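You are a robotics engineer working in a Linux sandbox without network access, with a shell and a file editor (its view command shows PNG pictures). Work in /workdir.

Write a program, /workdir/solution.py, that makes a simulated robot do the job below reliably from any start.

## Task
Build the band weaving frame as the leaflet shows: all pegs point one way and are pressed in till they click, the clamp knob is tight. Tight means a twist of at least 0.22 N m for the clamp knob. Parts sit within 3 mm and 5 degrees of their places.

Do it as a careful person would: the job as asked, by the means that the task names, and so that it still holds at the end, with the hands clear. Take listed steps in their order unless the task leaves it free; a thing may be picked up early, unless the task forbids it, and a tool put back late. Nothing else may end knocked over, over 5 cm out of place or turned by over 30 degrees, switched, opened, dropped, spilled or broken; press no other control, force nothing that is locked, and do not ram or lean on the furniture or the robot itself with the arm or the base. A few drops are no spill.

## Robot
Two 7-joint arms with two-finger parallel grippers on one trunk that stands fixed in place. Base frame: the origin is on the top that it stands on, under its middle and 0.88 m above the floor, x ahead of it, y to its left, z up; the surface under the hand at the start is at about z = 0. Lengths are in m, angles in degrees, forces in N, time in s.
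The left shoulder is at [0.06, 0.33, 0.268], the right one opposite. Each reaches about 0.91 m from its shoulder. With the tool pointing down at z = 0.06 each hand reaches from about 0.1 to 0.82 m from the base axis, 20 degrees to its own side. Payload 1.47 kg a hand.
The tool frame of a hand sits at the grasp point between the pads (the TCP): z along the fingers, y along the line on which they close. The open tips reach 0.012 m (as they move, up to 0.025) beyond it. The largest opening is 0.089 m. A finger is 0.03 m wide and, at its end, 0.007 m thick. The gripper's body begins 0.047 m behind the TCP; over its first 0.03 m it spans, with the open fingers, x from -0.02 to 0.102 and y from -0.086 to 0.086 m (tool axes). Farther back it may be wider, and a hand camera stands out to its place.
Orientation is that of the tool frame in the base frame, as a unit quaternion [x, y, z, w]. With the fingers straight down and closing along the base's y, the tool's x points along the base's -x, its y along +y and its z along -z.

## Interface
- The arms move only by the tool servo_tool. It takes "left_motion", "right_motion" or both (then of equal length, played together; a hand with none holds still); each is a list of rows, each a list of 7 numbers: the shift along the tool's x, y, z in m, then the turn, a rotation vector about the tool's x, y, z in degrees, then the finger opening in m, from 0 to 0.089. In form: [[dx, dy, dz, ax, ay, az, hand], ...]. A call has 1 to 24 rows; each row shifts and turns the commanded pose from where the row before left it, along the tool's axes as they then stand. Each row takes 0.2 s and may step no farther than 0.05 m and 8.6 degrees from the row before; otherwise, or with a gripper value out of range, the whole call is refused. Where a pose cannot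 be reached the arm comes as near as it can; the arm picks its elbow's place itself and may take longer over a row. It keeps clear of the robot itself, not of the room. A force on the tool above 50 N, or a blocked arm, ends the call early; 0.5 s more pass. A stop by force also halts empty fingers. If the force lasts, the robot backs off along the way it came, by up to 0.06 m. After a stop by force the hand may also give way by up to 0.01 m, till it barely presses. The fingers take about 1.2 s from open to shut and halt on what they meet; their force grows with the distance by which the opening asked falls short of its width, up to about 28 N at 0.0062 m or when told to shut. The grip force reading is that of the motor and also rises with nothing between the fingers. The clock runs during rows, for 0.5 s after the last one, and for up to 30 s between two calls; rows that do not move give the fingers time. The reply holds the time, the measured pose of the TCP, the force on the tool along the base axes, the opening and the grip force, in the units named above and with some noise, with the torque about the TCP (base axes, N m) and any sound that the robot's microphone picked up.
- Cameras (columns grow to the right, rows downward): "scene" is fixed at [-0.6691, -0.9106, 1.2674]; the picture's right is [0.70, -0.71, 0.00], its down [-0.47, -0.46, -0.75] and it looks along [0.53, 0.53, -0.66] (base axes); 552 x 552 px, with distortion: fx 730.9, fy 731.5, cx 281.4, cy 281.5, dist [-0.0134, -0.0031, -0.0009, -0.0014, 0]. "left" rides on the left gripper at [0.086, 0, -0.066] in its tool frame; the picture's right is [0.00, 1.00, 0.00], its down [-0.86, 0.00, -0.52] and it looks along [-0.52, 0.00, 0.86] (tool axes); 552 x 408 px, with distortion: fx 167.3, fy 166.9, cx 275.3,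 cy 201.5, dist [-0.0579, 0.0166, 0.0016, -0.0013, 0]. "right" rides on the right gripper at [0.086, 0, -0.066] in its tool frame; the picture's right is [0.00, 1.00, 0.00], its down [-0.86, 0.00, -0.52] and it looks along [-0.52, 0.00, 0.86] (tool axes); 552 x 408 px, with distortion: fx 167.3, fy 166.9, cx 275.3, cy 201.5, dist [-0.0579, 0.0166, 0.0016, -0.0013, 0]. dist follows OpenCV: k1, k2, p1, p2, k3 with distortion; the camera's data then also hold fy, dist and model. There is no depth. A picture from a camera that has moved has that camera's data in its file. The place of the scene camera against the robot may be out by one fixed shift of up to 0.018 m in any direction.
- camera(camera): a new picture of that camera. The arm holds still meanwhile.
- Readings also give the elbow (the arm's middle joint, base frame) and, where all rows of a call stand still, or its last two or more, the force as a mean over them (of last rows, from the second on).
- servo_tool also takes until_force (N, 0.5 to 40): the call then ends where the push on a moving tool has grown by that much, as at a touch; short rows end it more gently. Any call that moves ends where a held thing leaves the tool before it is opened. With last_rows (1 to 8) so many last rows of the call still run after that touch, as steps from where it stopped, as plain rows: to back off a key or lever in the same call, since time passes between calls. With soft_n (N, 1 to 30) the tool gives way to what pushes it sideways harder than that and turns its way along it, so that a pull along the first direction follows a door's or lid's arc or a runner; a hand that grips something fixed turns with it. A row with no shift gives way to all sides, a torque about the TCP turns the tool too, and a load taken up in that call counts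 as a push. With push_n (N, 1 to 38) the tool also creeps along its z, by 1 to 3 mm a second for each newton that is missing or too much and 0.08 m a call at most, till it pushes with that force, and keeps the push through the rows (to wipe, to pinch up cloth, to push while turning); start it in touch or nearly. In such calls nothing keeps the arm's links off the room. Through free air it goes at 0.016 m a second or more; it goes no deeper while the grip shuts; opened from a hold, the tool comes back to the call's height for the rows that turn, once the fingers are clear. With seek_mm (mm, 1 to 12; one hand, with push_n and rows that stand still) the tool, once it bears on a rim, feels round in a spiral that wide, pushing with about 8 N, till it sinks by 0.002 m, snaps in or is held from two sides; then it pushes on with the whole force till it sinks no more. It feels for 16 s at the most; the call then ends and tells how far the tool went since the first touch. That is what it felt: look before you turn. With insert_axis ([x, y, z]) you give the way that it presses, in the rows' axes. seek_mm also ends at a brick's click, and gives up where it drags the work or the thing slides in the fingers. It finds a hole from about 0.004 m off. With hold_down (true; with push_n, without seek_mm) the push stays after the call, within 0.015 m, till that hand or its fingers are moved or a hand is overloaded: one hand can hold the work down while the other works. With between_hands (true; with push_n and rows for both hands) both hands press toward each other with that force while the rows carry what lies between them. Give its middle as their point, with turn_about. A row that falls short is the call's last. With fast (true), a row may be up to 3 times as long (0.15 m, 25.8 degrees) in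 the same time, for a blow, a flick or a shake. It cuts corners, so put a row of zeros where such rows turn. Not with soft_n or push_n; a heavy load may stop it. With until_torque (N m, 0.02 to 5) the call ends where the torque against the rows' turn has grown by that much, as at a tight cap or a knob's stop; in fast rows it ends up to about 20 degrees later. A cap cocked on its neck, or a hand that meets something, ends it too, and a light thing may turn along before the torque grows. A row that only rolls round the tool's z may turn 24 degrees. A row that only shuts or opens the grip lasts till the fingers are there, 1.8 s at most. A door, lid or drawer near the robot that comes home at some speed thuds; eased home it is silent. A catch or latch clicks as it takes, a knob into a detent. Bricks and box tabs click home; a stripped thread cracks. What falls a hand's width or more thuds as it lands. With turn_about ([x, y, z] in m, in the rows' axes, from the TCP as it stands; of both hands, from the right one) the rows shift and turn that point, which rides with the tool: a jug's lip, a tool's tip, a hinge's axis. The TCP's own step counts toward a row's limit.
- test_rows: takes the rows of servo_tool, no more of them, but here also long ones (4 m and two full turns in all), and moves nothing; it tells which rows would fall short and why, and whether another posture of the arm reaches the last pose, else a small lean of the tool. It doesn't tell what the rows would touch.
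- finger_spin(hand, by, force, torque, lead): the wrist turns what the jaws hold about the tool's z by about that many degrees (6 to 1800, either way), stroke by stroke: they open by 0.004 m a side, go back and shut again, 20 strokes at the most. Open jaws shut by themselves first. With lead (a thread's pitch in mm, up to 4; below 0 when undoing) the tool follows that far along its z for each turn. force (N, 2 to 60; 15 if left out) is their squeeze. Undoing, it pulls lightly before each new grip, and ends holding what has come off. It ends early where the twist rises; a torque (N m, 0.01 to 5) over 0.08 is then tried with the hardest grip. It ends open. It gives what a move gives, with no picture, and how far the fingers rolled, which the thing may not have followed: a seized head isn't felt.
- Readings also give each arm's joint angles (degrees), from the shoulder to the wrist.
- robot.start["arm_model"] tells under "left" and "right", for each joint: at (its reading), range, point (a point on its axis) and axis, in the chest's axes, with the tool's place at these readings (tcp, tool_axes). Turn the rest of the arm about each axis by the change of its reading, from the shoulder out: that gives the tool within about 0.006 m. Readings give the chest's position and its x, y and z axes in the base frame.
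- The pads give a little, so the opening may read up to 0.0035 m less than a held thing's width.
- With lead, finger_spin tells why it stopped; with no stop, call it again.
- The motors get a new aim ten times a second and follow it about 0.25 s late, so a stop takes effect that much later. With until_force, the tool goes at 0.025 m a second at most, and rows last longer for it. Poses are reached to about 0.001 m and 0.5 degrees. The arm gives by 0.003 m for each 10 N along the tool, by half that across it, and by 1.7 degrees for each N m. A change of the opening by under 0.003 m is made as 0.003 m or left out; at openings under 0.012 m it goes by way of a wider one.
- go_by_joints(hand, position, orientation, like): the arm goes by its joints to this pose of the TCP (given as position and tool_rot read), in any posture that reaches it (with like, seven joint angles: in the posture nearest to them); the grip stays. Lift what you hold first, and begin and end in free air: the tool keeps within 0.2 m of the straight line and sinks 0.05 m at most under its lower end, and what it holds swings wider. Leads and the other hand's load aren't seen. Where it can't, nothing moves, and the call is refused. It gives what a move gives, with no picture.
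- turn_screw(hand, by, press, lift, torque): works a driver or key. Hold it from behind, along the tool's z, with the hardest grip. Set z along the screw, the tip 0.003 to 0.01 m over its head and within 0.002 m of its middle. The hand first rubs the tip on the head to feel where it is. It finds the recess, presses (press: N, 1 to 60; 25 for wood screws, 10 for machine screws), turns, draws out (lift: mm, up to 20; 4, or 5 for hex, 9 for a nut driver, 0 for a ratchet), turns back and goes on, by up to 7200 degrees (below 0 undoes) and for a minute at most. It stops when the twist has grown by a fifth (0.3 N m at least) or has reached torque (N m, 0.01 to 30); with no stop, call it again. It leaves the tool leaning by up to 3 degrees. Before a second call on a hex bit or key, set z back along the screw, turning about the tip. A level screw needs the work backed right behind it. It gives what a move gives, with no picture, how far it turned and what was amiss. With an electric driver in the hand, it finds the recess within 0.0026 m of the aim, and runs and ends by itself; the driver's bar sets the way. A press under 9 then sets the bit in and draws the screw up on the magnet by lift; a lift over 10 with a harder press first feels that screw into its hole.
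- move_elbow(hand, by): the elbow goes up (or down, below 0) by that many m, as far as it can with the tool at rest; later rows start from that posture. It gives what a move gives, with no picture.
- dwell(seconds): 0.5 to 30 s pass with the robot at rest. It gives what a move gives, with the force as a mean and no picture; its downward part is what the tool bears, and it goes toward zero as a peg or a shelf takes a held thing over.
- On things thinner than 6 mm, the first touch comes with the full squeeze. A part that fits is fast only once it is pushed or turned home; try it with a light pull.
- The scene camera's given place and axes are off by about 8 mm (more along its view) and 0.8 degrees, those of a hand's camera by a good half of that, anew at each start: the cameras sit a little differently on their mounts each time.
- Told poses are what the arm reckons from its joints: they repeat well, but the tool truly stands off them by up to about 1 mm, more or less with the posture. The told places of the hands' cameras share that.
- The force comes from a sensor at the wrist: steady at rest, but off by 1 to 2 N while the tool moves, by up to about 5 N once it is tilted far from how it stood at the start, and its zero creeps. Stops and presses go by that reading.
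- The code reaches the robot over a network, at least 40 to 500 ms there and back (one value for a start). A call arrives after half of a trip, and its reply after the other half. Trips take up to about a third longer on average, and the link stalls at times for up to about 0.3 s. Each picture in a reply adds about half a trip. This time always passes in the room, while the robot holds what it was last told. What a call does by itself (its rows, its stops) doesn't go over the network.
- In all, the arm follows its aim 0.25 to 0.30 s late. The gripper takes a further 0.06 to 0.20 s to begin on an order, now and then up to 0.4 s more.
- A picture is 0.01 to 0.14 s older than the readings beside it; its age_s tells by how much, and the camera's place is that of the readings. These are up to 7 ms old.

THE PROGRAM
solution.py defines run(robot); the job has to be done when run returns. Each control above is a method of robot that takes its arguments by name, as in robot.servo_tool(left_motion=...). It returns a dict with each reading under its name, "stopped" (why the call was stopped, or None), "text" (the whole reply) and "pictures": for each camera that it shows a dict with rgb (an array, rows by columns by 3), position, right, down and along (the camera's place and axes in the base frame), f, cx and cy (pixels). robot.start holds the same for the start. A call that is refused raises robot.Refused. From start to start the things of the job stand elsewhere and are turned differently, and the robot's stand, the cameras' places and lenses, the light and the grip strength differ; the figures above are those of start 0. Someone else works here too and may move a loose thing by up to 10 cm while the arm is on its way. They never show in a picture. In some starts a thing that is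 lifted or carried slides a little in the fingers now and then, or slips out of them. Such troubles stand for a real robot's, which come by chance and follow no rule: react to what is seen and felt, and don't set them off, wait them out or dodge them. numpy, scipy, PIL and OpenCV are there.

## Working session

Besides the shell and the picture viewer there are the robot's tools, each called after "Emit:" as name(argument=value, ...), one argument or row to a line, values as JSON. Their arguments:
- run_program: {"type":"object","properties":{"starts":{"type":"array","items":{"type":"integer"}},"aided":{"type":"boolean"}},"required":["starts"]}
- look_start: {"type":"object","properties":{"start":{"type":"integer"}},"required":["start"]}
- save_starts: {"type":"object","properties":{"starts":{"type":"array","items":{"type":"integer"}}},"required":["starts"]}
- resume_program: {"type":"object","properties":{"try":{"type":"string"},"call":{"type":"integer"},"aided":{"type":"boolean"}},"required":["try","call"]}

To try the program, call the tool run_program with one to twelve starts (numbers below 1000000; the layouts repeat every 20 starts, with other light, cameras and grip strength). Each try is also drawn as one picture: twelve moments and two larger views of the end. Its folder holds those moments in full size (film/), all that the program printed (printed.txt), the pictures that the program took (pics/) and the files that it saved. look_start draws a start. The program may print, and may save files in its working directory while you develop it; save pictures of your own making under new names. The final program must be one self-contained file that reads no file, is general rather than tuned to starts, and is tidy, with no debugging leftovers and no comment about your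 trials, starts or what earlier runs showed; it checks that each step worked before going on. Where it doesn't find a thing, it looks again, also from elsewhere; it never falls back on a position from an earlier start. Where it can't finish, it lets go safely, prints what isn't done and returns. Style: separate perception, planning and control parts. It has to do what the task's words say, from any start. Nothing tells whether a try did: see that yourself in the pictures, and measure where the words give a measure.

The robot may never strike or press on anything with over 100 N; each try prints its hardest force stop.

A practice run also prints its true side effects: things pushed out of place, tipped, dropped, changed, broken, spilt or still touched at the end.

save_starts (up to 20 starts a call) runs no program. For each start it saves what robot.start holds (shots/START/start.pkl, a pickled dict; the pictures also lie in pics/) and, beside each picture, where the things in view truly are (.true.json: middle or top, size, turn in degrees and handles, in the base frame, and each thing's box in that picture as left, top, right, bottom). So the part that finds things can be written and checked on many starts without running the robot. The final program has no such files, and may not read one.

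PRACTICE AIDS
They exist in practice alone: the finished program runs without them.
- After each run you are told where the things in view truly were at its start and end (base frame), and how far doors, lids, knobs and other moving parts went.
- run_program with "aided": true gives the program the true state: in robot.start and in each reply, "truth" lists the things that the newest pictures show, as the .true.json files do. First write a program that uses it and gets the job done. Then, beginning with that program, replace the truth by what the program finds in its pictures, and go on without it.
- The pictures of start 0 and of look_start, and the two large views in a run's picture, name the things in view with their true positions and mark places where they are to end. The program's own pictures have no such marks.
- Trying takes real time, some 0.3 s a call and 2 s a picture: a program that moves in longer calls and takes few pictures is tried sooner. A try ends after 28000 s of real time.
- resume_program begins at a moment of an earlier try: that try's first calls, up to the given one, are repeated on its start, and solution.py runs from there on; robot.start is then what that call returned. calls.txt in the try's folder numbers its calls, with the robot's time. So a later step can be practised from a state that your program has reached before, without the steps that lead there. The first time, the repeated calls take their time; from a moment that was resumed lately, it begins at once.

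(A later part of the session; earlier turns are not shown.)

```bash
cd /workdir; cat src/55_handling.py
```

```text
@dataclass(eq=False)
class Grip:
    """The tool's pose in a part's frame, the width held and the opening to come with; for a
    grounded grip the finger tips have to be on what the part lies on."""
    pose: np.ndarray
    width: float
    opening: float
    cost: float = 0.0
    grounded: bool = False


def pinch(point, heading, lean, width, below, ahead=0.0):
    """The tool's pose with the finger tips' lowest corner so far below a point, and their
    middle so far from it toward the heading."""
    tip = apply(shift(point) @ turn('z', heading), (ahead, 0, 0.015 * abs(np.sin(np.radians(lean))) - below))
    return shift(tip) @ aim(heading, lean) @ shift(0, 0, -finger_reach(width))


def post_grips(shape):
    length = shape.high[2]
    for rest, (width, half) in zip(shape.rests, ((.036, .01), (.02, .018)) * 2):
        holds = [(length - 0.04, -90, lean, 0) for lean in (-45, -55, -62)]
        holds += [(0.65 * length, heading, lean, 0.1) for heading, lean in ((-90, -25), (-90, -36), (90, 20), (90, 29))]
        holds += [(length / 2, heading, lean, 0.3) for heading in (-90, 90) for lean in (0, -25, 25)]
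        for station, heading, lean, cost in holds:
            pose = inverse(rest) @ pinch((0, station, 0), heading, lean, width, half - 0.002)
            yield Grip(pose, width, width + 0.016, cost)


def peg_grips():
    for lean in (0, 6):
        yield Grip(pinch((0, -0.051, 0), -90, lean, .016, .013), .016, .032, 0.5)
    for heading, lean in product((-90, 90), (0, -12, 12, -25, 25, -35, 35)):
        yield Grip(pinch((0, -0.005, 0), heading, lean, .016, .014), .016, .032, 0.2 + abs(lean) / 200)
    for station, heading, lean in ((-.03, -90, 0), (-.03, -90, 6), (0, 90, 0), (0, -90, -20), (0, 90, 20)):
        yield Grip(pinch((0, station, 0), heading, lean, .016, .0068), .016, .032, 0.5)


def block_grips():
    for (below, cost), heading, lean in product(((.02, 0), (.013, 0.4)), (-90, 90), (0, -15, 15, -28, 28)):
        yield Grip(pinch((0, 0, BLOCK_HEIGHT), heading, lean, .036, below), .036, .05, cost + abs(lean) / 100)
    beside, upside_down = ((0, -.018, .005), .038, .014), ((0, -.004, .012), .036, .009)
    for rest, (point, width, below) in zip(BLOCK.rests[1:4], (beside, upside_down, beside)):
        yield Grip(inverse(rest) @ pinch(apply(rest, point), -90, 28, width, below), width, width + 0.014)


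def disc_grips(shape, height, width, holds):
    """Each hold gives the rest, lean, depth and offset of the finger tips, and the cost."""
    for rest, lean, below, ahead, cost in holds:
        rest = shape.rests[rest]
        pose = inverse(rest) @ pinch(apply(rest, (0, 0, height)), 0, lean, width, below, ahead)
        yield Grip(pose, width, width + 0.016, cost, grounded=below < 0.002)


def upright_holds(below):
    return [(0, lean, below, -0.014 * np.sin(np.radians(lean)), abs(lean) / 150) for lean in (0, 15, 25, 33, -25)]


GRIPS = {
    BASE: [Grip(pinch((0, RAIL_Y, RAIL_TOP), heading, lean, .038, .022), .038, .064, abs(lean) / 100)
           for heading in (0, 180) for lean in (0, -15, 15)],
    BLOCK: list(block_grips()),
    WASHER: list(disc_grips(WASHER, .0015, .0255, upright_holds(.0092) + [
        (0, 0, .0009, 0, 0.5), (0, 15, .0012, -.01, 1.5), (0, -15, .0012, .01, 1.5), (0, 30, .0125, .0015, 1.0)])),
    KNOB: list(disc_grips(KNOB, .0135, .034, upright_holds(.0115) + [
        (0, 30, .0115, -.002, 0.4), (1, 30, .0055, -.002, 0.4)])),
    **dict.fromkeys(PEGS, list(peg_grips())),
    **{shape: list(post_grips(shape)) for shape in POSTS.values()}}

# The built frame is dragged by the end of its rail, or by the block once that is on.
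RAIL_HANDLES = [Grip(pinch((x, RAIL_Y, RAIL_TOP), heading, lean, .038, below), .038, .064)
                for x, heading, lean, below in ((-.145, 180, 25, .026), (-.142, 180, 45, .034), (-.142, 0, -45, .034))]
BLOCK_HANDLES = [replace(grip, pose=BLOCK_SEAT @ grip.pose) for grip in GRIPS[BLOCK][:10]]


def same_turns(shape):
    """The turns that leave a part as it is, each with a cost for using it."""
    if shape in DISCS:
        sides = [np.eye(4)] + [shift(0, 0, WASHER_HEIGHT) @ turn('x', 180)] * (shape is WASHER)
        return [(side @ turn('z', yaw), 0) for side in sides for yaw in range(0, 360, 30)]
    if shape in PEGS:
        return [(turn('y', roll), abs(roll) / 60) for roll in (0, -12, 12, -24, 24)]
    return [(np.eye(4), 0)]


@dataclass(eq=False)
class Seat:
    """Where a part is to go: a pose on an anchor, or in the room.

    The part comes from the way given, in the anchor's axes. It meets the seat's rim at the
    entry's distance, and the hand slides it in till it is short of the seat by so much.
    """
    offset: np.ndarray
    anchor: Thing = None
    entry: float = 0.015
    short: float = 0.0
    way: tuple = (0, 0, 1)
    cost: float = 0.0

    @property
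    def pose(self):
        return self.offset if self.anchor is None else self.anchor.pose @ self.offset

    @property
    def outward(self):
        return np.array(self.way, float) if self.anchor is None else self.anchor.pose[:3, :3] @ self.way

    @property
    def across(self):
        return np.linalg.svd(self.outward[None])[2][1:]

    @property
    def needs_backing(self):
        return self.way[2] == 0

    @property
    def back(self):
        """The post's face behind a peg's seat, as a pose whose y points away from it."""
        return self.anchor.pose @ shift(0, POST_FACE, self.offset[2, 3])


def outlook(target, heading, lean, distance):
    """The pose of a hand whose camera looks at a target from that distance."""
    return shift(target) @ aim(heading, lean) @ shift(-CAMERA_PLACE - distance * CAMERA_SIGHT)


class Planner:
    """Chooses arms, grips and places, with the arm that does not work at its rest."""

    def __init__(self, room):
        self.room = room
        self.rests = {limb: replace_posture(limb, REST, WIDEST).balls() for limb in room.limbs.values()}
        self.backing_costs = {}

    def reachable(self, limb, courses, touched=(), without=()):
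        return workable(self.room, limb, courses, touched, without, self.rests[self.room.other(limb)])

    def picks(self, limb, thing, grips):
        """Ways to take a thing where it lies."""
        courses, room = [], self.room
        touched = [other for other in room.things if other.rides_on(thing)]
        neighbours = [other for other in room.standing() if other not in touched and other.shape is not TRAY]
        for grip, (twin, cost) in product(grips, same_turns(thing.shape)):
            tool = thing.pose @ twin @ grip.pose
            if tool[2, 2] < -0.42 and abs(tool[2, 1]) < 0.43 and room.hand_gap(
                    tool[None], grip.width, touched=touched)[0] >= 0:
                poses = [shift(0, 0, rise) @ tool for rise in (0.08, 0.03, 0.015, 0)]
                fingers = finger_balls(grip.opening)
                spare = room.gap(spread(np.array(poses), fingers), fingers[:, 3], neighbours, floor=False).min()
                cost += grip.cost + 2 * max(0, 1 - spare / 0.006)
                courses.append(Course(poses, grip.opening, cost, None, thing, grip, twin))
        return self.reachable(limb, courses, touched)

    def placings(self, limb, thing, grips, seat):
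        """Ways to bring a thing to a seat."""
        courses = []
        for grip, (twin, cost) in product(grips, same_turns(thing.shape)):
            tool = seat.pose @ twin @ grip.pose
            if tool[2, 2] < -0.3:
                lead = seat.entry + 0.018
                poses = [shift(seat.outward * out) @ tool for out in (lead, (lead + seat.short) / 2, seat.short)]
                load = load_balls(thing.shape, grip.pose) - (0, 0, 0, 0.002)
                courses.append(Course(poses, grip.opening, seat.cost + cost, load, thing, grip, twin, seat))
        return self.reachable(limb, courses, [seat.anchor], [thing])

    def pushes(self, limb, face, touched, partner):
        """Ways to set shut finger tips on an upright face, given as a pose whose y points away from it."""
        courses, tips = [], finger_balls(0.0)
        for heading, lean, roll in product(range(0, 181, 30), (30, 45, 60, 75), range(0, 360, 90)):
            hand = aim(heading, lean) @ turn('z', roll)
            centres = apply(hand, tips[:, :3])
            depth = centres[:, 1] - tips[:, 3]
            if tips[depth < depth.min() + 0.004, 2].min() < finger_reach(0.0) - 0.022:
                continue
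            touch = centres[depth < depth.min() + 0.0015].mean(0)
            tool = face @ shift(-touch[0], -depth.min(), -touch[2]) @ hand
            poses = [shift(face[:3, 1] * out) @ tool for out in (0.035, 0.003)]
            courses.append(Course(poses, 0.0, abs(heading - 90) / 120 + (75 - lean) / 120))
        return workable(self.room, limb, courses, touched, partner=partner)

    def backings(self, course):
        """Ways for the other hand to bear the post against a course that presses a peg in."""
        return self.pushes(self.room.other(course.limb), course.seat.back, [course.seat.anchor], course.swept())

    def backing_cost(self, course):
        """What a course costs more for the other hand's part in it."""
        if course.seat.needs_backing and course not in self.backing_costs:
            self.backing_costs[course] = min([np.inf] + [max(0, way.cost - 1.3) for way in self.backings(course)])
        return self.backing_costs.get(course, 0.0)

    def ends(self, thing, seat):
        return {limb: self.placings(limb, thing, GRIPS[thing.shape], seat) for limb in self.room.limbs.values()}

    def best_pick(self, things, ends):
        """The pick that leads most cheaply to one of the placings, and that cost."""
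        pairs = [(pick.cost + placing.cost, pick, placing) for thing in things for limb, placings in ends.items()
                 for pick in self.picks(limb, thing, dict.fromkeys(placing.grip for placing in placings))
                 for placing in placings if placing.grip is pick.grip]
        best, least = None, np.inf
        for cost, pick, placing in sorted(pairs, key=lambda pair: pair[0]):
            if cost < least and cost + self.backing_cost(placing) < least:
                best, least = pick, cost + self.backing_cost(placing)
        return best, least

    def moving_cost(self, thing, seat):
        return self.best_pick([thing], self.ends(thing, seat))[1]

    def free_places(self, thing):
        """Where a thing can be laid down: in an empty cradle, or on the bare table."""
        shape, room = thing.shape, self.room
        others = [other for other in room.standing() if not other.rides_on(thing)]
        places = [Seat(shift(cradle), tray, 0.012) for tray in room.of_shape(TRAY) for cradle in CRADLES
                  if shape in PEGS and not overlaps(Thing(shape, tray.pose @ shift(cradle)), others)]
        by_rest = []
        for rest in shape.chosen_rests:
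            spots = grid(np.arange(0.18, 0.41, 0.03), np.arange(-0.5, 0.5, 0.03), shape.yaws(rest, 30))
            poses = np.array([shape.lying(rest, *spot) for spot in spots])
            gaps = room.gap(spread(poses, shape.balls), shape.balls[:, 3], others, floor=False)
            costs = 0.5 + 30 * (0.04 - gaps) + 2 * np.hypot(spots[:, 0] - 0.32, (spots[:, 1] - thing.middle[1]) / 2)
            by_rest.append([Seat(poses[k], cost=costs[k]) for k in np.argsort(costs)[:400] if gaps[k] > 0.016])
        return places + [place for group in zip_longest(*by_rest) for place in group if place]

    def stopovers(self, thing, ends):
        """Free places for a thing from which a pick leads to one of the placings."""
        for place in self.free_places(thing) if any(ends.values()) else []:
            with thing.supposed_at(place.pose):
                onward = self.best_pick([thing], ends)[1]
            if onward < np.inf:
                yield replace(place, cost=place.cost + onward)

    def places_for(self, thing, planned, seat):
        """Where to take a held thing, in the order of liking."""
        yield from dict.fromkeys((planned, seat))
        if thing.shape is BASE:
            yield from self.work_places(thing)
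        else:
            yield from islice(self.stopovers(thing, self.ends(thing, seat)), 30)
        yield from self.free_places(thing)[:60]

    def first_pick(self, things, seat):
        """The pick to begin with and where to take the thing: to the seat if that goes well,
        else to a stopover."""
        ends = self.ends(things[0], seat)
        best, least = self.best_pick(things, ends)
        place = seat
        if least > 3.0 + seat.cost and things[0].shape is not BASE:
            for thing in things:
                for stopover in islice(self.stopovers(thing, ends), 10 if best else 120):
                    pick, cost = self.best_pick([thing], self.ends(thing, stopover))
                    if cost < least:
                        best, least, place = pick, cost, stopover
                    if least < 4.0 and place is not seat:
                        return best, place
        if best is None:
            raise Trouble(f'no hand can bring the {things[0].shape.name} to its place')
        return best, place

    def taking_cost(self, things):
        """The cost of the first way found to take any of the things, for whatever purpose."""
        return next((pick.cost for thing in things for limb in self.room.limbs.values()
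                     for pick in self.picks(limb, thing, GRIPS[thing.shape])), np.inf)

    def haul(self, things):
        """A pick of the frame by a handle, and the shift of the frame that leaves a hand room at the things."""
        base, = self.room.of_shape(BASE)
        handles = BLOCK_HANDLES if self.room.of_shape(BLOCK)[0].carrier is base else RAIL_HANDLES
        picks = [pick for limb in self.room.limbs.values() for pick in self.picks(limb, base, handles)]
        least_gap = min(0.008, self.sole_gaps(base, [base.pose])[0] - 0.002)
        for length, heading in product((0.04, 0.07, 0.1, 0.14), (180, 160, 200, 0, 20, -20)):
            move = shift(length * (base.pose @ turn('z', heading))[:3, 0])
            if self.sole_gaps(base, [blend(base.pose, move @ base.pose, k / 4) for k in (1, 2, 3, 4)]).min() > least_gap:
                with base.supposed_at(move @ base.pose):
                    for pick in sorted(picks, key=lambda way: way.cost) if self.taking_cost(things) < np.inf else []:
                        if any(abs(end.joints[-1] - pick.joints[-1]).max() < 45
                               for end in self.picks(pick.limb, base, [pick.grip])):
                            return pick, move
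        raise Trouble(f'no hand has room at the {things[0].shape.name}')

    def onward(self, thing, grip, places):
        """The way to the first of the places that a thing can reach in this grip."""
        for place in places:
            for course in self.placings(thing.carrier, thing, [grip], place):
                if self.backing_cost(course) < np.inf:
                    return course
        raise Trouble(f'there is no place for the {thing.shape.name} in this grip')

    def strokes(self, knob):
        """A course down onto the knob and round with it, as far as there is room."""
        grip = GRIPS[KNOB][0]
        for sweep in (240, 180, 120, 60):
            courses = []
            for yaw in range(0, 360, 15):
                tool = knob.pose @ turn('z', yaw) @ grip.pose
                poses = [shift(0, 0, 0.05) @ tool] + [tool @ turn('z', roll) for roll in range(0, sweep + 1, 15)]
                gap = self.room.hand_gap(np.array(poses), grip.opening, touched=self.room.things).min()
                courses.append(Course(poses, grip.opening, 100 * max(0, 0.012 - gap), None, knob, grip))
            found = [course for limb in self.room.limbs.values() for course in self.reachable(limb, courses, [knob])]
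            if found and (min(course.cost for course in found) < 1.2 or sweep == 60):
                return min(found, key=lambda course: course.cost), sweep
        raise Trouble('no hand has room to turn the knob')

    def outlooks(self, limb, target, aims):
        """Ways to look at a target, from (heading, lean, distance) in the order of liking."""
        found = self.reachable(limb, [Course([outlook(target, *way)], WIDEST, 0.1 * k) for k, way in enumerate(aims)])
        return [replace(course, cost=course.cost + 8 * gap_between(*course.poses)) for course in found]

    def side_views(self, course):
        """Ways for the other hand to look along the closing line of a course's fingers at its seat."""
        seat, shape, worker = course.seat, course.thing.shape, course.swept()
        lead = shift(seat.outward * (seat.entry + 0.012)) @ seat.pose
        tip, tail = apply(lead, [(0, PEG_END, 0), (0, -PEG_END, 0)] if shape in PEGS else [(0, 0, 0), shape.middle])
        marks, closing = np.array([tip, tail, tip - seat.outward * 0.011]), course.poses[-1][:3, 1]
        hands, courses = [aim(*way) for way in product(range(0, 360, 30), (0, 25, 50))], []
        for side, rise, distance in product(range(0, 360, 18), (20, 35, 50, 65), (0.16, 0.22, 0.29)):
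            toward = (turn('z', heading_of(closing) + side) @ turn('y', -rise))[:3, 0]
            eye = tip + distance * toward
            enter, leave = ball_passage(marks[:, None] - worker[:, :3], (eye - marks)[:, None], worker[:, 3])
            hidden = (np.maximum(enter, 0) < np.minimum(leave, 1)).any(1)
            for thing in self.room.standing():
                if thing.rides_on(seat.anchor.carrier or seat.anchor):
                    back = inverse(thing.pose)
                    hidden |= thing.shape.hides(apply(back, marks), apply(back, eye), 0.0)
            cost = hidden @ (2, 0.5, 0.5) + 3 * (1 - abs(toward @ closing)) + 6 * distance
            for hand in hands:
                x, y, z = -toward @ hand[:3, :3]
                if -0.6 * z < x < 0.12 * z and abs(y) < 0.55:
                    courses.append(Course([shift(eye) @ hand @ shift(-CAMERA_PLACE)], WIDEST, cost + abs(y) / 2))
        courses.sort(key=lambda way: way.cost)
        found = []
        for first in range(0, len(courses), 200):
            if not found or found[0].cost > courses[first].cost + 0.3:
                found += workable(self.room, self.room.other(course.limb), courses[first:first + 200],
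                                  partner=worker + (0, 0, 0, 0.01))
                found = sorted((way for way in found if gap_between(*way.poses) < 0.01), key=lambda way: way.cost)
        return found

    def sole_gaps(self, base, poses):
        """The gap around the base at each of the poses."""
        sole = np.vstack([grid(spaced(-.16, .16, .008), (-.065, .065), (.004, .022, .04)),
                          grid((-.16, .16), spaced(-.065, .065, .008), (.004, .022, .04)),
                          grid(spaced(-.14, .14, .02), spaced(-.05, .05, .02), [.012])])
        others = [other for other in self.room.standing() if not other.rides_on(base)]
        return self.room.gap(spread(np.array(poses), sole), 0.0, others, floor=False)

    def work_places(self, base):
        """Free places for the base at which both arms work well: the pegs' heads toward the far
        side, the posts toward the robot."""
        spots = grid(np.arange(0.27, 0.335, 0.01), np.arange(-0.2, 0.15, 0.01), np.arange(85, 116, 5))
        poses = [flat(x, y, 0, yaw) for x, y, yaw in spots]
        gaps = self.sole_gaps(base, poses)
        costs = (np.abs(spots - (0.31, 0.08, 100)) / (0.05, 0.12, 25)).sum(1) + 120 * np.maximum(0, 0.022 - gaps)
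        return [Seat(poses[k], cost=costs[k]) for k in np.argsort(costs) if gaps[k] > 0.008][:60:3]

    def work_place(self, base):
        """The best of these for bringing the base there and the posts into it; None if that is where it stands."""
        short, tall = (self.room.of_shape(shape)[0] for shape in POSTS.values())
        seats = [Seat(seat, base, MORTISE_DEPTH) for seat in POST_SEAT.values()]
        best, least = None, np.inf
        for place in self.work_places(base):
            if place.cost + 1.2 > least:
                break
            there = gap_between(place.pose, base.pose) < 0.012 and angle_between(place.pose, base.pose) < 5
            cost = place.cost - 0.3 if there else self.moving_cost(base, place)
            with base.supposed_at(base.pose if there else place.pose):
                cost += min(3.5, self.moving_cost(short, seats[0]))
                with short.supposed_at(seats[0].pose):
                    cost += min(3.5, self.moving_cost(tall, seats[1]))
            if cost < least:
                best, least = None if there else place, cost
        return best
```

```bash
cd /workdir; cat src/60_control.py src/65_scout.py
```

```text
# ======================================================================================
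# Control: moving the arms
# ======================================================================================

STRAY_TOUCH, FAINT_TOUCH = 14.0, 1.3
CREEP = 0.0008


class Arm(Limb):
    """An arm with its newest readings and the opening last asked of its fingers."""

    def __init__(self, start, hand):
        super().__init__(Chain(start, hand), None, None, None)
        self.read(start)
        self.opening = self.width

    def read(self, reply):
        hand = self.hand
        self.joints = np.array(reply[f'{hand}_joint angles'], float)
        self.width = float(np.clip(reply[f'{hand}_width'], 0, WIDEST))
        self.pose = shift(reply[f'{hand}_position'])
        self.pose[:3, :3] = Rotation.from_quat(reply[f'{hand}_tool_rot']).as_matrix()
        self.force = np.array(reply.get(f'{hand}_mean force', reply[f'{hand}_ft_force']), float)
        self.torque = np.array(reply[f'{hand}_wrist_torque'], float)

    def row(self, move=(0, 0, 0), twist=(0, 0, 0)):
        return [float(value) for value in (*move, *twist, self.opening)]

    def row_along(self, move):
        """A row that shifts the hand by a vector in the base's axes."""
        return self.row(self.pose[:3, :3].T @ move)

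    def rows_to(self, goal, step, turn_step=6.0):
        count = int(max(gap_between(self.pose, goal) / step, angle_between(self.pose, goal) / turn_step)) + 1
        poses = [blend(self.pose, goal, k / count) for k in range(count + 1)]
        return [self.row(a[:3, :3].T @ (b[:3, 3] - a[:3, 3]), np.degrees(turn_between(a, b)))
                for a, b in zip(poses, poses[1:])]


class Control:
    """Moves the arms and keeps the room's picture of them up to date."""

    def __init__(self, robot):
        self.robot = robot
        self.arms = {hand: Arm(robot.start, hand) for hand in HANDS}
        self.room = Room(self.arms)
        self.rng = np.random.default_rng(0)
        self.stopped, self.heard, self.course = None, '', None

    def call(self, name, **arguments):
        reply = getattr(self.robot, name)(**arguments)
        for arm in self.arms.values():
            arm.read(reply)
        self.stopped = reply['stopped']
        self.heard += ' '.join(text for text in reply['text'].split('\n') if text.startswith('heard'))
        for arm in self.arms.values():
            held = self.room.held_by(arm)
            if held is not None and (arm.width < 0.008 or f'({arm.hand} hand): the held thing left' in str(self.stopped)):
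                self.room.lose(held)
                raise Trouble(f'the {held.shape.name} slipped out of the {arm.hand} hand')
        return reply

    def picture(self, arm):
        return self.robot.camera(camera=arm.hand)['pictures'][arm.hand]

    def servo(self, motions, **options):
        """Plays rows, given by arm; True if they all ran."""
        length = max(map(len, motions.values()))
        motions = {f'{arm.hand}_motion': rows + [arm.row()] * (length - len(rows))
                   for arm, rows in motions.items()}
        for first in range(0, length, 24):
            try:
                self.call('servo_tool', **{name: rows[first:first + 24] for name, rows in motions.items()}, **options)
            except self.robot.Refused as refusal:
                raise Trouble(f'a move was refused: {refusal}') from None
            if self.stopped:
                return False
        return True

    def rest(self, arm):
        self.servo({arm: [arm.row()] * 3})

    def fingers(self, arm, opening):
        if abs(opening - arm.opening) > 0.002:
            arm.opening = opening
            self.rest(arm)

    def move(self, arm, goal, within=0.003, step=0.012):
        """Straight to a pose through free air."""
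        for _ in range(4):
            if gap_between(arm.pose, goal) < within and angle_between(arm.pose, goal) < 0.25 + 300 * within:
                return
            share = 0.6 if gap_between(arm.pose, goal) < 0.0025 else 1.0
            if not self.servo({arm: arm.rows_to(blend(arm.pose, goal, share), step) + [arm.row()]}, until_force=STRAY_TOUCH):
                raise Trouble(f'the {arm.hand} hand was stopped: {self.stopped}')
        if gap_between(arm.pose, goal) > within + 0.002:
            raise Trouble(f'the {arm.hand} hand does not get to its pose')

    def feel(self, arm, goal, force, step=0.003):
        """Straight toward a pose till it is there or the hand bears on something with about that force."""
        way = unit(place_of(goal) - place_of(arm.pose))
        free, borne = arm.force, 0.0
        for _ in range(4):
            before = arm.pose
            if self.servo({arm: arm.rows_to(goal, step) + [arm.row()]}, until_force=float(force - borne)):
                return
            self.rest(arm)
            borne = max(0.0, (free - arm.force) @ way)
            if borne > 0.6 * force or gap_between(before, arm.pose) < 0.0008:
                return

    def creep(self, arm, depth):
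        """Down by that much, in steps too short to press hard; False if it touches something first."""
        self.rest(arm)
        free = arm.force
        for _ in range(round(depth / CREEP)):
            self.servo({arm: [arm.row_along(-CREEP * UP)] + [arm.row()] * 2})
            if (arm.force - free)[2] > FAINT_TOUCH:
                return False
        return True

    def withdraw(self, arm):
        """Gently out into free air, unless the hand is there."""
        goal = way_out(self.room, arm)
        if goal is not None:
            self.feel(arm, goal, STRAY_TOUCH, 0.005)

    def back_off(self, course):
        """Straight back from a course's work, as far out as that begins."""
        arm, way = course.limb, unit(place_of(course.poses[1]) - place_of(course.poses[-1]))
        length = max(0.0, (place_of(course.poses[1]) - place_of(arm.pose)) @ way)
        self.feel(arm, shift(way * length) @ arm.pose, STRAY_TOUCH, 0.005)

    def park(self, arm):
        if abs(arm.joints - REST).max() > 15:
            self.withdraw(arm)
            self.travel(arm, REST)

    def approach(self, course, alone=True):
        """To the hover pose of a course, with the fingers ready and the other arm out of the way."""
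        arm, room, self.course = course.limb, self.room, course
        if alone:
            try:
                self.park(room.other(arm))
            except NoWay:
                self.park(arm)
                self.park(room.other(arm))
        self.withdraw(arm)
        empty = room.held_by(arm) is None
        if empty and room.hand_gap(arm.pose[None], course.width)[0] > 0.008:
            self.fingers(arm, course.width)
        self.travel(arm, course.joints[0])
        if empty:
            self.fingers(arm, course.width)

    def approach_any(self, courses, alone=False):
        """To the first of the courses that there is a way to, if any; beside the other arm as it
        stands, unless alone."""
        for course in courses[:4]:
            try:
                self.approach(course, alone)
                return course
            except NoWay:
                continue
        return None

    def travel(self, arm, goal):
        """By the joints to a posture, round everything that is known."""
        barred = []
        for _ in range(8):
            finder = Pathfinder(self.room, arm, goal, self.rng, barred)
            for posture in finder.find():
                refused = self.swing(arm, posture, 35 if finder.margin == WIDE_MARGIN else 22)
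                if refused is not None:
                    break
            else:
                return
            barred.append((arm.joints + refused) / 2)
        raise NoWay(f'the {arm.hand} arm is refused its way')

    def swing(self, arm, goal, stride):
        """Along a straight line of the joints; gives the posture that was refused, if any."""
        start = arm.joints
        arm.trail = [posture for posture in arm.trail if abs(posture - start).max() > 4][-20:] + [start]
        count = int(abs((goal - start) * (1, 1, 1, 1, 1, 1, 0.6)).max() / stride) + 1
        for posture in np.linspace(start, goal, count + 1)[1:]:
            pose = arm.chain.pose(posture)
            try:
                self.call('go_by_joints', hand=arm.hand, position=pose[:3, 3].tolist(), like=posture.tolist(),
                          orientation=Rotation.from_matrix(pose[:3, :3]).as_quat().tolist())
            except self.robot.Refused:
                return posture
            if self.stopped:
                raise Trouble(f'the {arm.hand} arm was stopped: {self.stopped}')
        return None


# ======================================================================================
# Control: looking about
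# ======================================================================================

BENCH = (0.1, 0.45, -0.6, 0.65)
BEHIND_THE_BENCH = (0.35, 0.7, -0.45, 0.45)
STOCK = {BASE: 1, LEAFLET: 1, TRAY: 1, POSTS['tall post']: 1, POSTS['short post']: 1,
         BLOCK: 1, DARK_PEG: 1, WARP_PEG: 6, KNOB: 1, WASHER: 1}
LARGE = list(STOCK)[:5]


def aims_about(heading, lean, distance):
    """An aim, and others like it for where an arm cannot take that one."""
    return [(heading + aside, lean * share, distance * farther) for farther in (1, 1.2)
            for aside in (0, 18, -18, 40, -40) for share in (1, 0.5)]


class Scout:
    """Takes the hand cameras where they are needed, and keeps track of where things are."""

    def __init__(self, control, planner):
        self.control, self.planner, self.room = control, planner, control.room
        self.mounts = {arm: Mount(np.eye(4)) for arm in control.arms.values()}
        self.calibrated, self.side_view = False, None

    def look(self, arm):
        picture = self.control.picture(arm)
        return View(picture, self.mounts[arm], arm, self.room.limbs)

    def look_at(self, target, aim_wanted, arms=None):
        """A list with one view of the target, or an empty one if no free hand can take it."""
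        courses = [course for arm in arms or self.mounts if self.room.held_by(arm) is None
                   for course in self.planner.outlooks(arm, target, aims_about(*aim_wanted))]
        courses.sort(key=lambda way: way.cost + abs(way.joints[0] - way.limb.joints)[:4].max() / 300)
        course = self.control.approach_any(courses, alone=True)
        return [] if course is None else [self.look(course.limb)]

    def overview(self, heading=0):
        views = [view for y in (-0.36, -0.05) for view in self.look_at((0.27, y, 0), (heading, -11, 0.43))]
        views += self.look_at((0.48, 0.05, 0.1), (heading / 3, -40, 0.42))
        return views + [view for y in (0.18, 0.48) for view in self.look_at((0.27, y, 0), (heading, -11, 0.43))]

    def calibrate(self, views):
        """Looks at the base from all round and learns from it how the cameras truly sit."""
        base, = self.room.of_shape(BASE)
        self.room.clutter.carve(views, self.room.things)
        close = [view for arm in self.mounts for wanted in ((-75, -11, .21), (0, 20, .24), (0, -30, .2), (75, -11, .21))
                 for view in self.look_at(base.middle * (1, 1, 0.6), wanted, [arm])]
        for mount in self.mounts.values():
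            mount.offset = np.eye(4)
        fit(close, [base], [play_of(base, (.01, .01, .001, .2, .2, 3)), *self.mount_plays()],
            (12, 9, 7, 5, 4, 3, 2, 1.5, 1.5))
        if min([0.0] * (len(close) < 5) + [evidence(base, [view], [base]).agreement for view in close]) < 0.5:
            raise Trouble('the pictures of the base do not agree')
        return close

    def mount_plays(self):
        return [(mount, None, MOUNT_PLAY) for mount in self.mounts.values()]

    def survey(self):
        """Finds every loose thing anew: from high up, then from near, then all over the bench."""
        room = self.room
        views = self.overview()
        for heading in (60, -60):
            if self.take_stock([BASE], views):
                views += self.overview(heading)
        if not room.of_shape(BASE) and self.take_stock([BASE], views):
            raise Trouble('the base is not to be seen')
        seen = []
        if not self.calibrated:
            views += self.calibrate(views)
            seen = [room.of_shape(BASE)[0].middle]
        self.take_stock(LARGE, views)
        for thing in room.lost + room.standing():
            spot = thing.middle * (1, 1, 0)
            if thing.carrier is None and thing.shape is not LEAFLET and all(
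                    np.linalg.norm((spot - other)[:2]) > 0.15 for other in seen):
                seen.append(spot)
                views += self.look_at(spot, (0, -11, 0.25)) + self.look_at(spot, (-60 * np.sign(spot[1]), 15, 0.2))
        missing = self.take_stock(STOCK, views)
        last = room.lost[-1].middle if room.lost else np.array([0.28, 0.2, 0])
        for spot in sorted(grid((0.2, 0.37), np.arange(-0.45, 0.6, 0.2), [0]), key=lambda at: np.linalg.norm(at - last)):
            if set(missing) - {LEAFLET}:
                views += self.look_at(spot, (self.control.rng.uniform(-80, 80), -11, 0.23))
                missing = self.take_stock(missing, views, around=spot)
        if not self.calibrated:
            plays = [play_of(thing, (.003, .003, .0003, .1, .1, 2)) for thing in room.things if thing.shape is not LEAFLET]
            fit(views, room.things, plays + self.mount_plays(), (3, 2, 1.5))
            room.clutter.carve(views, room.things)
            self.calibrated = True
        for shape in set(missing) - {LEAFLET}:
            raise Trouble(f'a {shape.name} is not to be seen')

    def take_stock(self, shapes, views, around=None):
        """Finds the things of these shapes where they were, or elsewhere; gives the shapes that lack some."""
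        room = self.room
        for shape in shapes:
            for thing in room.of_shape(shape) if around is None else []:
                if thing.carrier is None and not self.confirm(thing, best_views(views, thing, 3)):
                    room.lose(thing)
            while len(room.of_shape(shape)) < STOCK[shape]:
                lost = [thing for thing in room.lost if thing.shape is shape]
                found = self.find(shape, views, [thing.middle for thing in lost] if around is None else [around],
                                  around is None)
                if found is None:
                    break
                if lost:
                    room.lost.remove(lost[0])
                    lost[0].put(as_it_fell(found, lost[0].pose))
                room.things.append(lost[0] if lost else found)
        return [shape for shape in shapes if len(room.of_shape(shape)) < STOCK[shape]]

    def find(self, shape, views, spots, anywhere):
        """A thing of that shape: in a seat made for it, about the spots, or anywhere on the bench."""
        things = [thing for thing in self.room.standing() if not any(map(thing.rides_on, self.room.lost))]
        poses = [pose for pose in likely_poses(shape, things) if not overlaps(Thing(shape, pose), things)]
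        found = best_fitting(shape, poses, views, things)
        windows = [(x - .14, x + .14, y - .14, y + .14) for x, y, _ in spots]
        windows += [BEHIND_THE_BENCH if shape is LEAFLET else BENCH] * anywhere
        for window in windows:
            found = found or search(shape, views, things, window, 3 if self.calibrated or shape is not BASE else 1)
        return found

    def confirm(self, thing, views):
        """Refits a loose thing; False, with the thing left as it was, unless the views bear it out."""
        things, was = self.room.standing(), thing.offset
        if not self.calibrated and thing.shape is BASE:
            views = views[:1]
        if views and settle(thing, views, things).agreement > sure_of(thing.shape):
            seen = identify(thing, views, things)
            if seen.shape is thing.shape:
                thing.put(seen.pose)
                return True
        thing.offset = was
        return False

    def recheck(self, thing, views):
        """Refits a loose thing, and sees that the newest view still shows it and its neighbours there."""
        things, was = self.room.standing(), thing.offset
        if min(settle(thing, views, things).agreement, evidence(thing, views[-1:], things).share) < sure_of(thing.shape):
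            thing.offset = was
            raise Trouble(f'the {thing.shape.name} is not where it was')
        for other in things:
            if other.carrier is None and other.shape is not LEAFLET and has_moved(other, views[-1:], things):
                raise Trouble(f'the {other.shape.name} is not where it was')

    def refit(self, anchor, views, plays=()):
        """Refits the frame or the tray that an anchor belongs to, together with the other plays."""
        things = self.room.things
        root = next(thing for thing in things if anchor.rides_on(thing) and thing.carrier is None)
        root.put(flat(*root.pose[:2, 3], 0, yaw_of(root.pose)))
        plays = [play_of(root, (.004, .004, .001, .15, .15, 2)), *plays]
        for name, seat in POST_SEAT.items():
            for post in self.room.of_shape(POSTS[name]):
                if post.carrier is root and all(post is not play[0] for play in plays):
                    post.offset = seat
                    plays.append(play_of(post, IN_ITS_MORTISE))
        fit(views, things, plays, (8, 6, 4, 3, 2, 1.5))
        seen = evidence(root, views, things)
        if seen.sought > 20 and seen.share < 0.55:
            raise Trouble(f'the {root.shape.name} is not where it was')

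    def watch(self, course):
        """Takes the other hand's camera to the side of a course; gives that arm, if it gets there."""
        self.side_view = self.control.approach_any(self.planner.side_views(course))
        return self.side_view and self.side_view.limb

    def sight(self, course, watcher):
        """Places a held part, and what it goes to, by the holding hand's camera and the watcher's."""
        thing, views, things = course.thing, [self.look(course.limb)], self.room.things
        play, slides = play_in_hand(thing)
        was, plays = thing.pose, [play]
        if watcher is not None:
            views.append(self.look(watcher))
            views[1].mount = Mount(views[1].mount.offset)
            plays.append((views[1].mount, None, BETWEEN_THE_ARMS))
        if course.seat.anchor is None:
            fit(views, things, plays)
        else:
            self.refit(course.seat.anchor, views, plays)
        best, seen = thing.offset, evidence(thing, views, things)
        if seen.share < 0.85:
            most = seen.weight + 4
            for slide in slides:
                thing.put(slide @ was, thing.carrier)
                fit(views, things, [play])
                seen = evidence(thing, views, things)
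                if seen.agreement > SURE and seen.weight > most:
                    best, most = thing.offset, seen.weight
        thing.offset = best

    def in_place(self, thing, arms=()):
        """Whether a part is seen to sit on the frame as it is meant to; looks from more sides while in doubt."""
        seat, things = thing.offset, self.room.things
        views = [self.look(arm) for arm in arms]
        side = heading_of(-thing.carrier.pose[:3, 1])
        for heading in (None, side, side + 100, side - 100):
            if heading is not None:
                views += self.look_at(thing.middle, (heading, 20, 0.2))
            if len(views) > (thing.shape in DISCS):
                self.refit(thing.carrier, views, [play_of(thing, ON_ITS_SEAT)])
                off, seen = thing.offset, evidence(thing, views, things)
                thing.offset = seat
                if seen.agreement > SURE and gap_between(off, seat) < 0.0025 and angle_between(off, seat) < 4:
                    return True
        return False
```

```bash
cd /workdir; cat src/68_fitter.py src/70_job.py
```

```text
# ======================================================================================
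# Control: taking parts up and putting them in
# ======================================================================================

# Where to feel for a hole that is not found at once, across the way in.
PROBES = [0.00055 * np.sqrt(max(k - 1, 0)) * np.array([np.cos(2.4 * k), np.sin(2.4 * k)]) for k in range(22)]
BESIDE_THE_HOLE, PEG_PROBES = np.array([0.007, 0]), 10

# The same for a disc, which is known less well across the fingers' closing line than along it.
DISC_PROBES = sorted(0.0011 * grid(range(-7, 8), range(-3, 4)) @ [(1, 0), (0.5, 0.87)],
                     key=lambda probe: np.hypot(probe[0] / 2.3, probe[1]))[:36]
LIGHT_PRESS, HARDEST_PRESS = 2.5, 41.0
KNOB_TWIST = 0.34


class Clamp:
    """Two hands that close in on a post from both sides, each keeping to its line, so that the
    loose frame feels next to nothing of the force between them."""

    def __init__(self, control, presser, holder, way):
        self.control, self.presser, self.holder, self.way = control, presser, holder, way
        self.inward = {presser: way, holder: -way}
        control.servo({arm: [arm.row()] * 3 for arm in self.inward})
        self.free = {arm: arm.force for arm in self.inward}
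        self.lines = {arm: arm.pose for arm in self.inward}
        control.heard = ''

    @property
    def span(self):
        return (place_of(self.holder.pose) - place_of(self.presser.pose)) @ self.way

    @property
    def forces(self):
        return np.array([(self.free[arm] - arm.force) @ inward for arm, inward in self.inward.items()])

    @property
    def clicked(self):
        return 'snap' in self.control.heard or 'click' in self.control.heard

    def astray(self, arm):
        """How far a hand is off its line."""
        off = place_of(arm.pose) - place_of(self.lines[arm])
        return off - self.way * (off @ self.way)

    def step(self, advances):
        rows = {}
        for (arm, inward), advance in zip(self.inward.items(), advances):
            load = arm.force - self.free[arm]
            aside = np.clip(0.0001 * (load - self.way * (load @ self.way)) - 0.4 * self.astray(arm), -0.001, 0.001)
            twist = 0.3 * np.degrees(turn_between(arm.pose, self.lines[arm]))
            rows[arm] = [arm.row(arm.pose[:3, :3].T @ (inward * advance + aside), twist)] + [arm.row()] * 2
        if not self.control.servo(rows):
            raise Trouble(f'the hands were stopped at the post: {self.control.stopped}')

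    def close(self, force, travel):
        """Till both press with the force or there is a click; False if they come nearer by the
        travel, or get off their lines, before that."""
        least = self.span - travel
        for _ in range(70):
            forces = self.forces
            if self.clicked or forces.min() >= force or forces.max() >= force + 3:
                return True
            if self.span < least or any(np.linalg.norm(self.astray(arm)) > 0.004 for arm in self.inward):
                break
            lead = forces - forces[::-1]
            self.step(np.clip(0.0012 + 0.00007 * forces.min() - 0.0011 * lead, -0.001, 0.0025))
        return False

    def ease(self):
        for _ in range(10):
            if self.forces.max() > 1.5:
                self.step(-0.0005 * np.clip(self.forces, 0, 10))


class Fitter:
    """The hands' work on the parts."""

    def __init__(self, control, planner, scout):
        self.control, self.planner, self.scout, self.room = control, planner, scout, control.room

    def take_hold(self, course):
        """Shuts the fingers on a thing where it lies, after a last look at it; gives its pose between them."""
        control, arm, thing, grip = self.control, course.limb, course.thing, course.grip
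        control.approach(course)
        goal, views = course.poses[-1], []
        for height in (0.08, 0.04):
            control.move(arm, shift(0, 0, height) @ goal)
            views.append(self.scout.look(arm))
            self.scout.recheck(thing, views)
            goal = thing.pose @ course.twin @ grip.pose
            if gap_between(goal, course.poses[-1]) > 0.008 or angle_between(goal, course.poses[-1]) > 8:
                raise Trouble(f'the {thing.shape.name} has shifted')
        control.move(arm, shift(0, 0, 0.03) @ goal, 0.001)
        control.feel(arm, shift(0, 0, -0.003 * grip.grounded) @ goal, 4 if grip.grounded else 6)
        if gap_between(arm.pose, goal) > 0.004:
            raise Trouble(f'the hand meets something on its way to the {thing.shape.name}')
        control.fingers(arm, 0.0)
        if not -0.0036 < arm.width - grip.width < 0.002:
            width = arm.width
            control.fingers(arm, grip.opening)
            raise Trouble(f'the fingers shut to {width * 1000:.0f} mm, which is not the {thing.shape.name}')
        miss = (inverse(arm.pose) @ goal)[:3, 3] * (1, 0, 1)
        return arm.pose @ shift(miss) @ inverse(grip.pose)

    def pick(self, course):
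        control, arm = self.control, course.limb
        course.thing.put(self.take_hold(course), arm)
        control.move(arm, shift(0, 0, 0.02) @ arm.pose, step=0.005)
        control.move(arm, course.poses[0])

    def haul(self, course, move):
        """Drags the frame over the table."""
        control, arm, base = self.control, course.limb, course.thing
        self.take_hold(course)
        start = arm.pose
        try:
            control.move(arm, move @ start, step=0.004)
        finally:
            base.put(shift((place_of(arm.pose) - place_of(start)) * (1, 1, 0)) @ base.pose)
            control.fingers(arm, course.grip.opening)
        control.withdraw(arm)
        self.scout.refit(base, [self.scout.look(arm)])

    def grip_on(self, thing):
        width = thing.carrier.width
        return Grip(inverse(thing.offset), width, width + (0.026 if thing.shape is BASE else 0.016))

    def bring(self, things, seat):
        """Brings one of the things before the seat, by way of a stopover if need be; gives its course."""
        for _ in range(6):
            thing = next((thing for thing in things if isinstance(thing.carrier, Limb)), None)
            place = seat
            if thing is None:
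                if seat.anchor is not None and self.planner.taking_cost(things) == np.inf:
                    self.haul(*self.planner.haul(things))
                pick, place = self.planner.first_pick(things, seat)
                self.pick(pick)
                thing = pick.thing
            course = self.planner.onward(thing, self.grip_on(thing), self.planner.places_for(thing, place, seat))
            self.control.approach(course)
            if self.line_up(course):
                if course.seat is seat:
                    return course
                self.lay_down(course)
                things = [thing]
        raise Trouble(f'the {things[0].shape.name} does not get to its place')

    def line_up(self, course):
        """Sets a held part right before its seat; False if it has slid so far that the course is void."""
        arm, seat = course.limb, course.seat
        watched = seat.anchor is not None and seat.anchor.shape is not TRAY and course.thing.shape not in DISCS
        watcher = self.scout.watch(course) if watched else None
        for _ in range(3):
            self.scout.sight(course, watcher)
            planned, now = course.poses[-1], course.tool_at(seat.short)
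            if gap_between(planned, now) > 0.008 or angle_between(planned, now) > 4:
                return False
            lead = course.tool_at(seat.entry + 0.012)
            near = gap_between(arm.pose, lead) < 0.012 and angle_between(arm.pose, lead) < 2
            self.control.move(arm, lead, 0.001)
            if near:
                break
        return True

    def slide_in(self, course):
        """Feels a held part into its seat."""
        control, arm, seat = self.control, course.limb, course.seat
        for probe in PROBES:
            aside = shift(probe @ seat.across)
            control.move(arm, aside @ course.tool_at(seat.entry + 0.004), 0.001)
            control.feel(arm, aside @ course.tool_at(seat.short - 0.002), 6, 0.002)
            if course.out < seat.short + 0.003:
                return
        control.move(arm, course.tool_at(seat.entry + 0.018))
        raise Trouble(f'the {course.thing.shape.name} does not go into its place')

    def slip_over_stud(self, course):
        """Feels for the stud's tip with a disc, so lightly that the disc does not turn in the fingers."""
        control, arm, seat = self.control, course.limb, course.seat
        closing = unit(arm.pose[:3, 1] * (1, 1, 0))
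        height, depth = seat.entry + 0.0035, 0.008
        for across, along in DISC_PROBES:
            aside = shift(across * np.cross(closing, UP) + along * closing)
            control.move(arm, aside @ course.tool_at(height), 0.0006)
            if control.creep(arm, depth):
                control.feel(arm, aside @ course.tool_at(seat.short - 0.002), 4, 0.001)
                return
            height, depth = course.out + 0.0016, 0.0048
            control.servo({arm: [arm.row_along(0.0025 * UP)]})
        control.move(arm, course.tool_at(seat.entry + 0.018))
        raise Trouble(f'the {course.thing.shape.name} does not go over the stud')

    def let_go(self, course, fixed):
        """Opens the fingers on a part in its seat; a fixed one rides on its anchor from then on."""
        course.thing.put(course.seat.pose, course.seat.anchor if fixed else None)
        self.control.fingers(course.limb, course.grip.opening)
        self.control.withdraw(course.limb)

    def lay_down(self, course):
        self.slide_in(course)
        self.let_go(course, fixed=False)

    def empty_hand(self, arm):
        """Lays what a hand holds on a free place or, failing that, on what is right under it."""
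        thing = self.room.held_by(arm)
        if thing is None:
            return
        grip = self.grip_on(thing)
        try:
            course = self.planner.onward(thing, grip, self.planner.free_places(thing))
            self.control.approach(course)
            self.lay_down(course)
        except Trouble:
            if thing.carrier is not arm:
                raise
            self.control.feel(arm, placed(arm.pose, place_of(arm.pose) * (1, 1, 0)), 5)
            thing.put(thing.pose)
            self.control.fingers(arm, grip.opening)
            self.control.withdraw(arm)

    def fit_part(self, thing, seat):
        course = self.bring([thing], seat)
        (self.slip_over_stud if thing.shape in DISCS else self.slide_in)(course)
        self.let_go(course, fixed=True)
        return course.limb

    def fit_peg(self, pegs, seat):
        """Starts a peg in its hole and presses it home; gives the peg, which rides on the post if it has clicked."""
        for _ in range(3):
            course = self.bring(pegs, seat)
            with self.clamping(course) as clamp:
                if self.start_peg(course, clamp):
                    clamp.lines[course.limb] = course.limb.pose
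                    clamp.close(HARDEST_PRESS, TENON + 0.003)
                    clamp.ease()
                    course.thing.put(seat.pose, seat.anchor if clamp.clicked else None)
                    self.control.fingers(course.limb, course.grip.opening)
                    return course.thing
            self.room.shun(self.scout.side_view)
        raise Trouble(f'the {pegs[0].shape.name} does not find its hole')

    def start_peg(self, course, clamp):
        """Touches the post beside the hole, then feels for where the peg goes in farther than that."""
        rim = None
        for probe in (BESIDE_THE_HOLE, *PROBES[:PEG_PROBES]):
            clamp.lines[course.limb] = shift(probe @ course.seat.across) @ course.tool_at(TENON + 0.005)
            self.control.move(course.limb, clamp.lines[course.limb], 0.0012)
            met = clamp.close(LIGHT_PRESS, 0.016 if rim is None else clamp.span - rim + TENON)
            if rim is not None and clamp.span < rim - 0.0028:
                return True
            if rim is None:
                rim = clamp.span
            clamp.step((-0.007, -0.002))
            if not met:
                break
        return False

    def push_peg_home(self, peg, seat):
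        """Presses on the head of a peg that sticks in its hole; it rides on the post if it clicks."""
        head = peg.pose @ shift(0, -PEG_END, 0)
        head[:3, :3] = (seat.pose @ turn('z', 180))[:3, :3]
        ways = [replace(way, seat=seat) for arm in self.control.arms.values()
                for way in self.planner.pushes(arm, head, [peg], self.planner.rests[self.room.other(arm)])]
        ways = [way for way in sorted(ways, key=lambda way: way.cost)[:12] if self.planner.backing_cost(way) < np.inf]
        with self.clamping(self.set_against(ways, alone=True)) as clamp:
            clamp.close(HARDEST_PRESS, TENON + 0.014)
            clamp.ease()
            if clamp.clicked:
                peg.put(seat.pose, seat.anchor)
        return peg

    @contextmanager
    def clamping(self, course):
        """Has the other hand bear the post against a course's hand; afterwards both back off."""
        control = self.control
        backing = self.set_against(self.planner.backings(course))
        try:
            yield Clamp(control, course.limb, backing.limb, -course.seat.outward)
        finally:
            control.back_off(backing)
            control.back_off(course)
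            with suppress(NoWay):
                control.park(backing.limb)
            control.withdraw(course.limb)

    def set_against(self, courses, alone=False):
        """Brings shut finger tips to the end of one of the courses, all but touching; gives that course."""
        course = self.control.approach_any(courses, alone)
        if course is None:
            raise Trouble('there is no room for a hand at the post')
        self.control.move(course.limb, course.poses[1])
        self.control.feel(course.limb, course.poses[-1], 4, 0.003)
        return course

    def tighten(self, knob):
        """Turns the knob down stroke by stroke till it twice withstands the twist."""
        control = self.control
        course, sweep = self.planner.strokes(knob)
        arm, was = course.limb, knob.pose
        control.approach(course)
        control.move(arm, course.poses[1])
        self.scout.refit(knob, [self.scout.look(arm)])
        first = knob.pose @ inverse(was) @ course.poses[2]
        control.feel(arm, first, 6)
        if gap_between(arm.pose, first) > 0.003:
            raise Trouble('the hand meets something on its way to the knob')
        withstood = 0
        for _ in range(4000 // sweep + 4):
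            control.move(arm, first, 0.001)
            control.fingers(arm, 0.0)
            if abs(arm.width - course.grip.width) > 0.004:
                control.fingers(arm, course.width)
                raise Trouble('the knob is not between the fingers')
            roll = 4 if withstood else 12
            rows = [arm.row((0, 0, PITCH * roll / 360), (0, 0, roll))] * (sweep // roll)
            ran = control.servo({arm: rows}, until_torque=KNOB_TWIST)
            turned = (np.degrees(turn_between(first, arm.pose)[2]) + 30) % 360 - 30
            control.fingers(arm, course.width)
            withstood = 0 if ran else withstood + 1
            if withstood >= 2 and turned < 20:
                control.withdraw(arm)
                return arm
            count = int(abs(turned) / 20) + 1
            control.servo({arm: [arm.row(twist=(0, 0, -turned / count))] * count})
        raise Trouble('the knob does not get tight')


# ======================================================================================
# The job
# ======================================================================================

TRIES = 6


class Job:
    """The leaflet's steps in their order, each checked and, if need be, done again."""

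    def __init__(self, robot):
        self.control = Control(robot)
        self.room = self.control.room
        self.planner = Planner(self.room)
        self.scout = Scout(self.control, self.planner)
        self.fitter = Fitter(self.control, self.planner, self.scout)
        self.surveyed = False
        self.steps = [('setting the base before the robot', self.set_base)]
        self.steps += [(f'the {name}', partial(self.mount, POSTS[name], seat, MORTISE_DEPTH))
                       for name, seat in POST_SEAT.items()]
        self.steps += [(f'peg {hole + 1} of the {name}', partial(self.peg, name, hole))
                       for name in POSTS for hole in range(len(HOLES[name]))]
        self.steps += [
            ('the tension block', partial(self.mount, BLOCK, BLOCK_SEAT, STUD_TOP - RAIL_TOP)),
            ('the washer', partial(self.mount, WASHER, WASHER_SEAT, STUD_TOP - WASHER_SEAT[2, 3], 0.012)),
            ('the clamp knob', partial(self.mount, KNOB, shift(0, 0, THREAD) @ KNOB_SEAT,
                                       STUD_TOP - THREAD - KNOB_SEAT[2, 3])),
            ('tightening the knob', self.tighten)]

    @property
    def base(self):
        return self.room.of_shape(BASE)[0]

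    def set_base(self):
        base, fitter, planner = self.base, self.fitter, self.planner
        place = (planner.work_places(base) or planner.free_places(base))[0] if base.carrier else planner.work_place(base)
        if place is not None:
            course = fitter.bring([base], place)
            fitter.lay_down(course)
            self.scout.refit(base, [self.scout.look(course.limb)])

    def check(self, thing, arm):
        if not self.scout.in_place(thing, [arm] if arm else []):
            thing.put(thing.pose)
            raise Trouble(f'the {thing.shape.name} is not seen in its place')

    def mount(self, shape, offset, entry, short=0.0):
        """Sets a part that only has to be slid home on the base."""
        thing, = self.room.of_shape(shape)
        seat, arm = Seat(offset, self.base, entry, short), None
        if not isinstance(thing.carrier, Limb) and gap_between(thing.pose, seat.pose) < 0.004:
            thing.put(seat.pose, self.base)
        else:
            arm = self.fitter.fit_part(thing, seat)
        self.check(thing, arm)

    def peg(self, name, hole):
        post, = self.room.of_shape(POSTS[name])
        seat = Seat(peg_seat(HOLES[name][hole]), post, TENON, 0.003, (0, -1, 0))
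        shape = DARK_PEG if (name, hole) == ('short post', 1) else WARP_PEG
        pegs = [peg for peg in self.room.of_shape(shape) if not isinstance(peg.carrier, Thing)]
        started = [peg for peg in pegs if peg.carrier is None and gap_between(peg.pose, seat.pose) < TENON]
        if any(peg.carrier is post and gap_between(peg.pose, seat.pose) < 0.004 for peg in self.room.of_shape(shape)):
            return
        peg = self.fitter.push_peg_home(started[0], seat) if started else self.fitter.fit_peg(pegs, seat)
        if peg.carrier is not post:
            if not started:
                raise Trouble('the peg has not clicked')
            peg.put(seat.pose, post)
            self.check(peg, None)
            print(f'Peg {hole + 1} of the {name} is seen pressed home, but no click was heard.')

    def tighten(self):
        knob, = self.room.of_shape(KNOB)
        knob.put(self.base.pose @ shift(0, 0, THREAD) @ KNOB_SEAT, self.base)
        arm = self.fitter.tighten(knob)
        knob.offset = KNOB_SEAT
        self.check(knob, arm)

    def attempt(self, name, step):
        """Does a step; after trouble it takes stock of the bench and begins the step again."""
        for _ in range(TRIES):
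            try:
                if not self.surveyed:
                    for arm in self.control.arms.values():
                        self.control.withdraw(arm)
                    self.scout.survey()
                    self.surveyed = True
                step()
                return True
            except Trouble as trouble:
                print(f'{name}: {trouble}')
                self.surveyed = False
                self.room.shun(self.control.course)
        return False

    def clear_hands(self):
        """Lays down whatever is still held, and takes both arms out of the way."""
        for action, arm in product((self.fitter.empty_hand, self.control.park), self.control.arms.values()):
            try:
                action(arm)
            except Trouble as trouble:
                print(f'clearing the {arm.hand} hand: {trouble}')

    def run(self):
        while self.steps and self.attempt(*self.steps[0]):
            self.steps.pop(0)
        self.clear_hands()
        print('Not done: ' + ', '.join(name for name, _ in self.steps) + '.' if self.steps else 'The frame is built.')


def run(robot):
    Job(robot).run()
```

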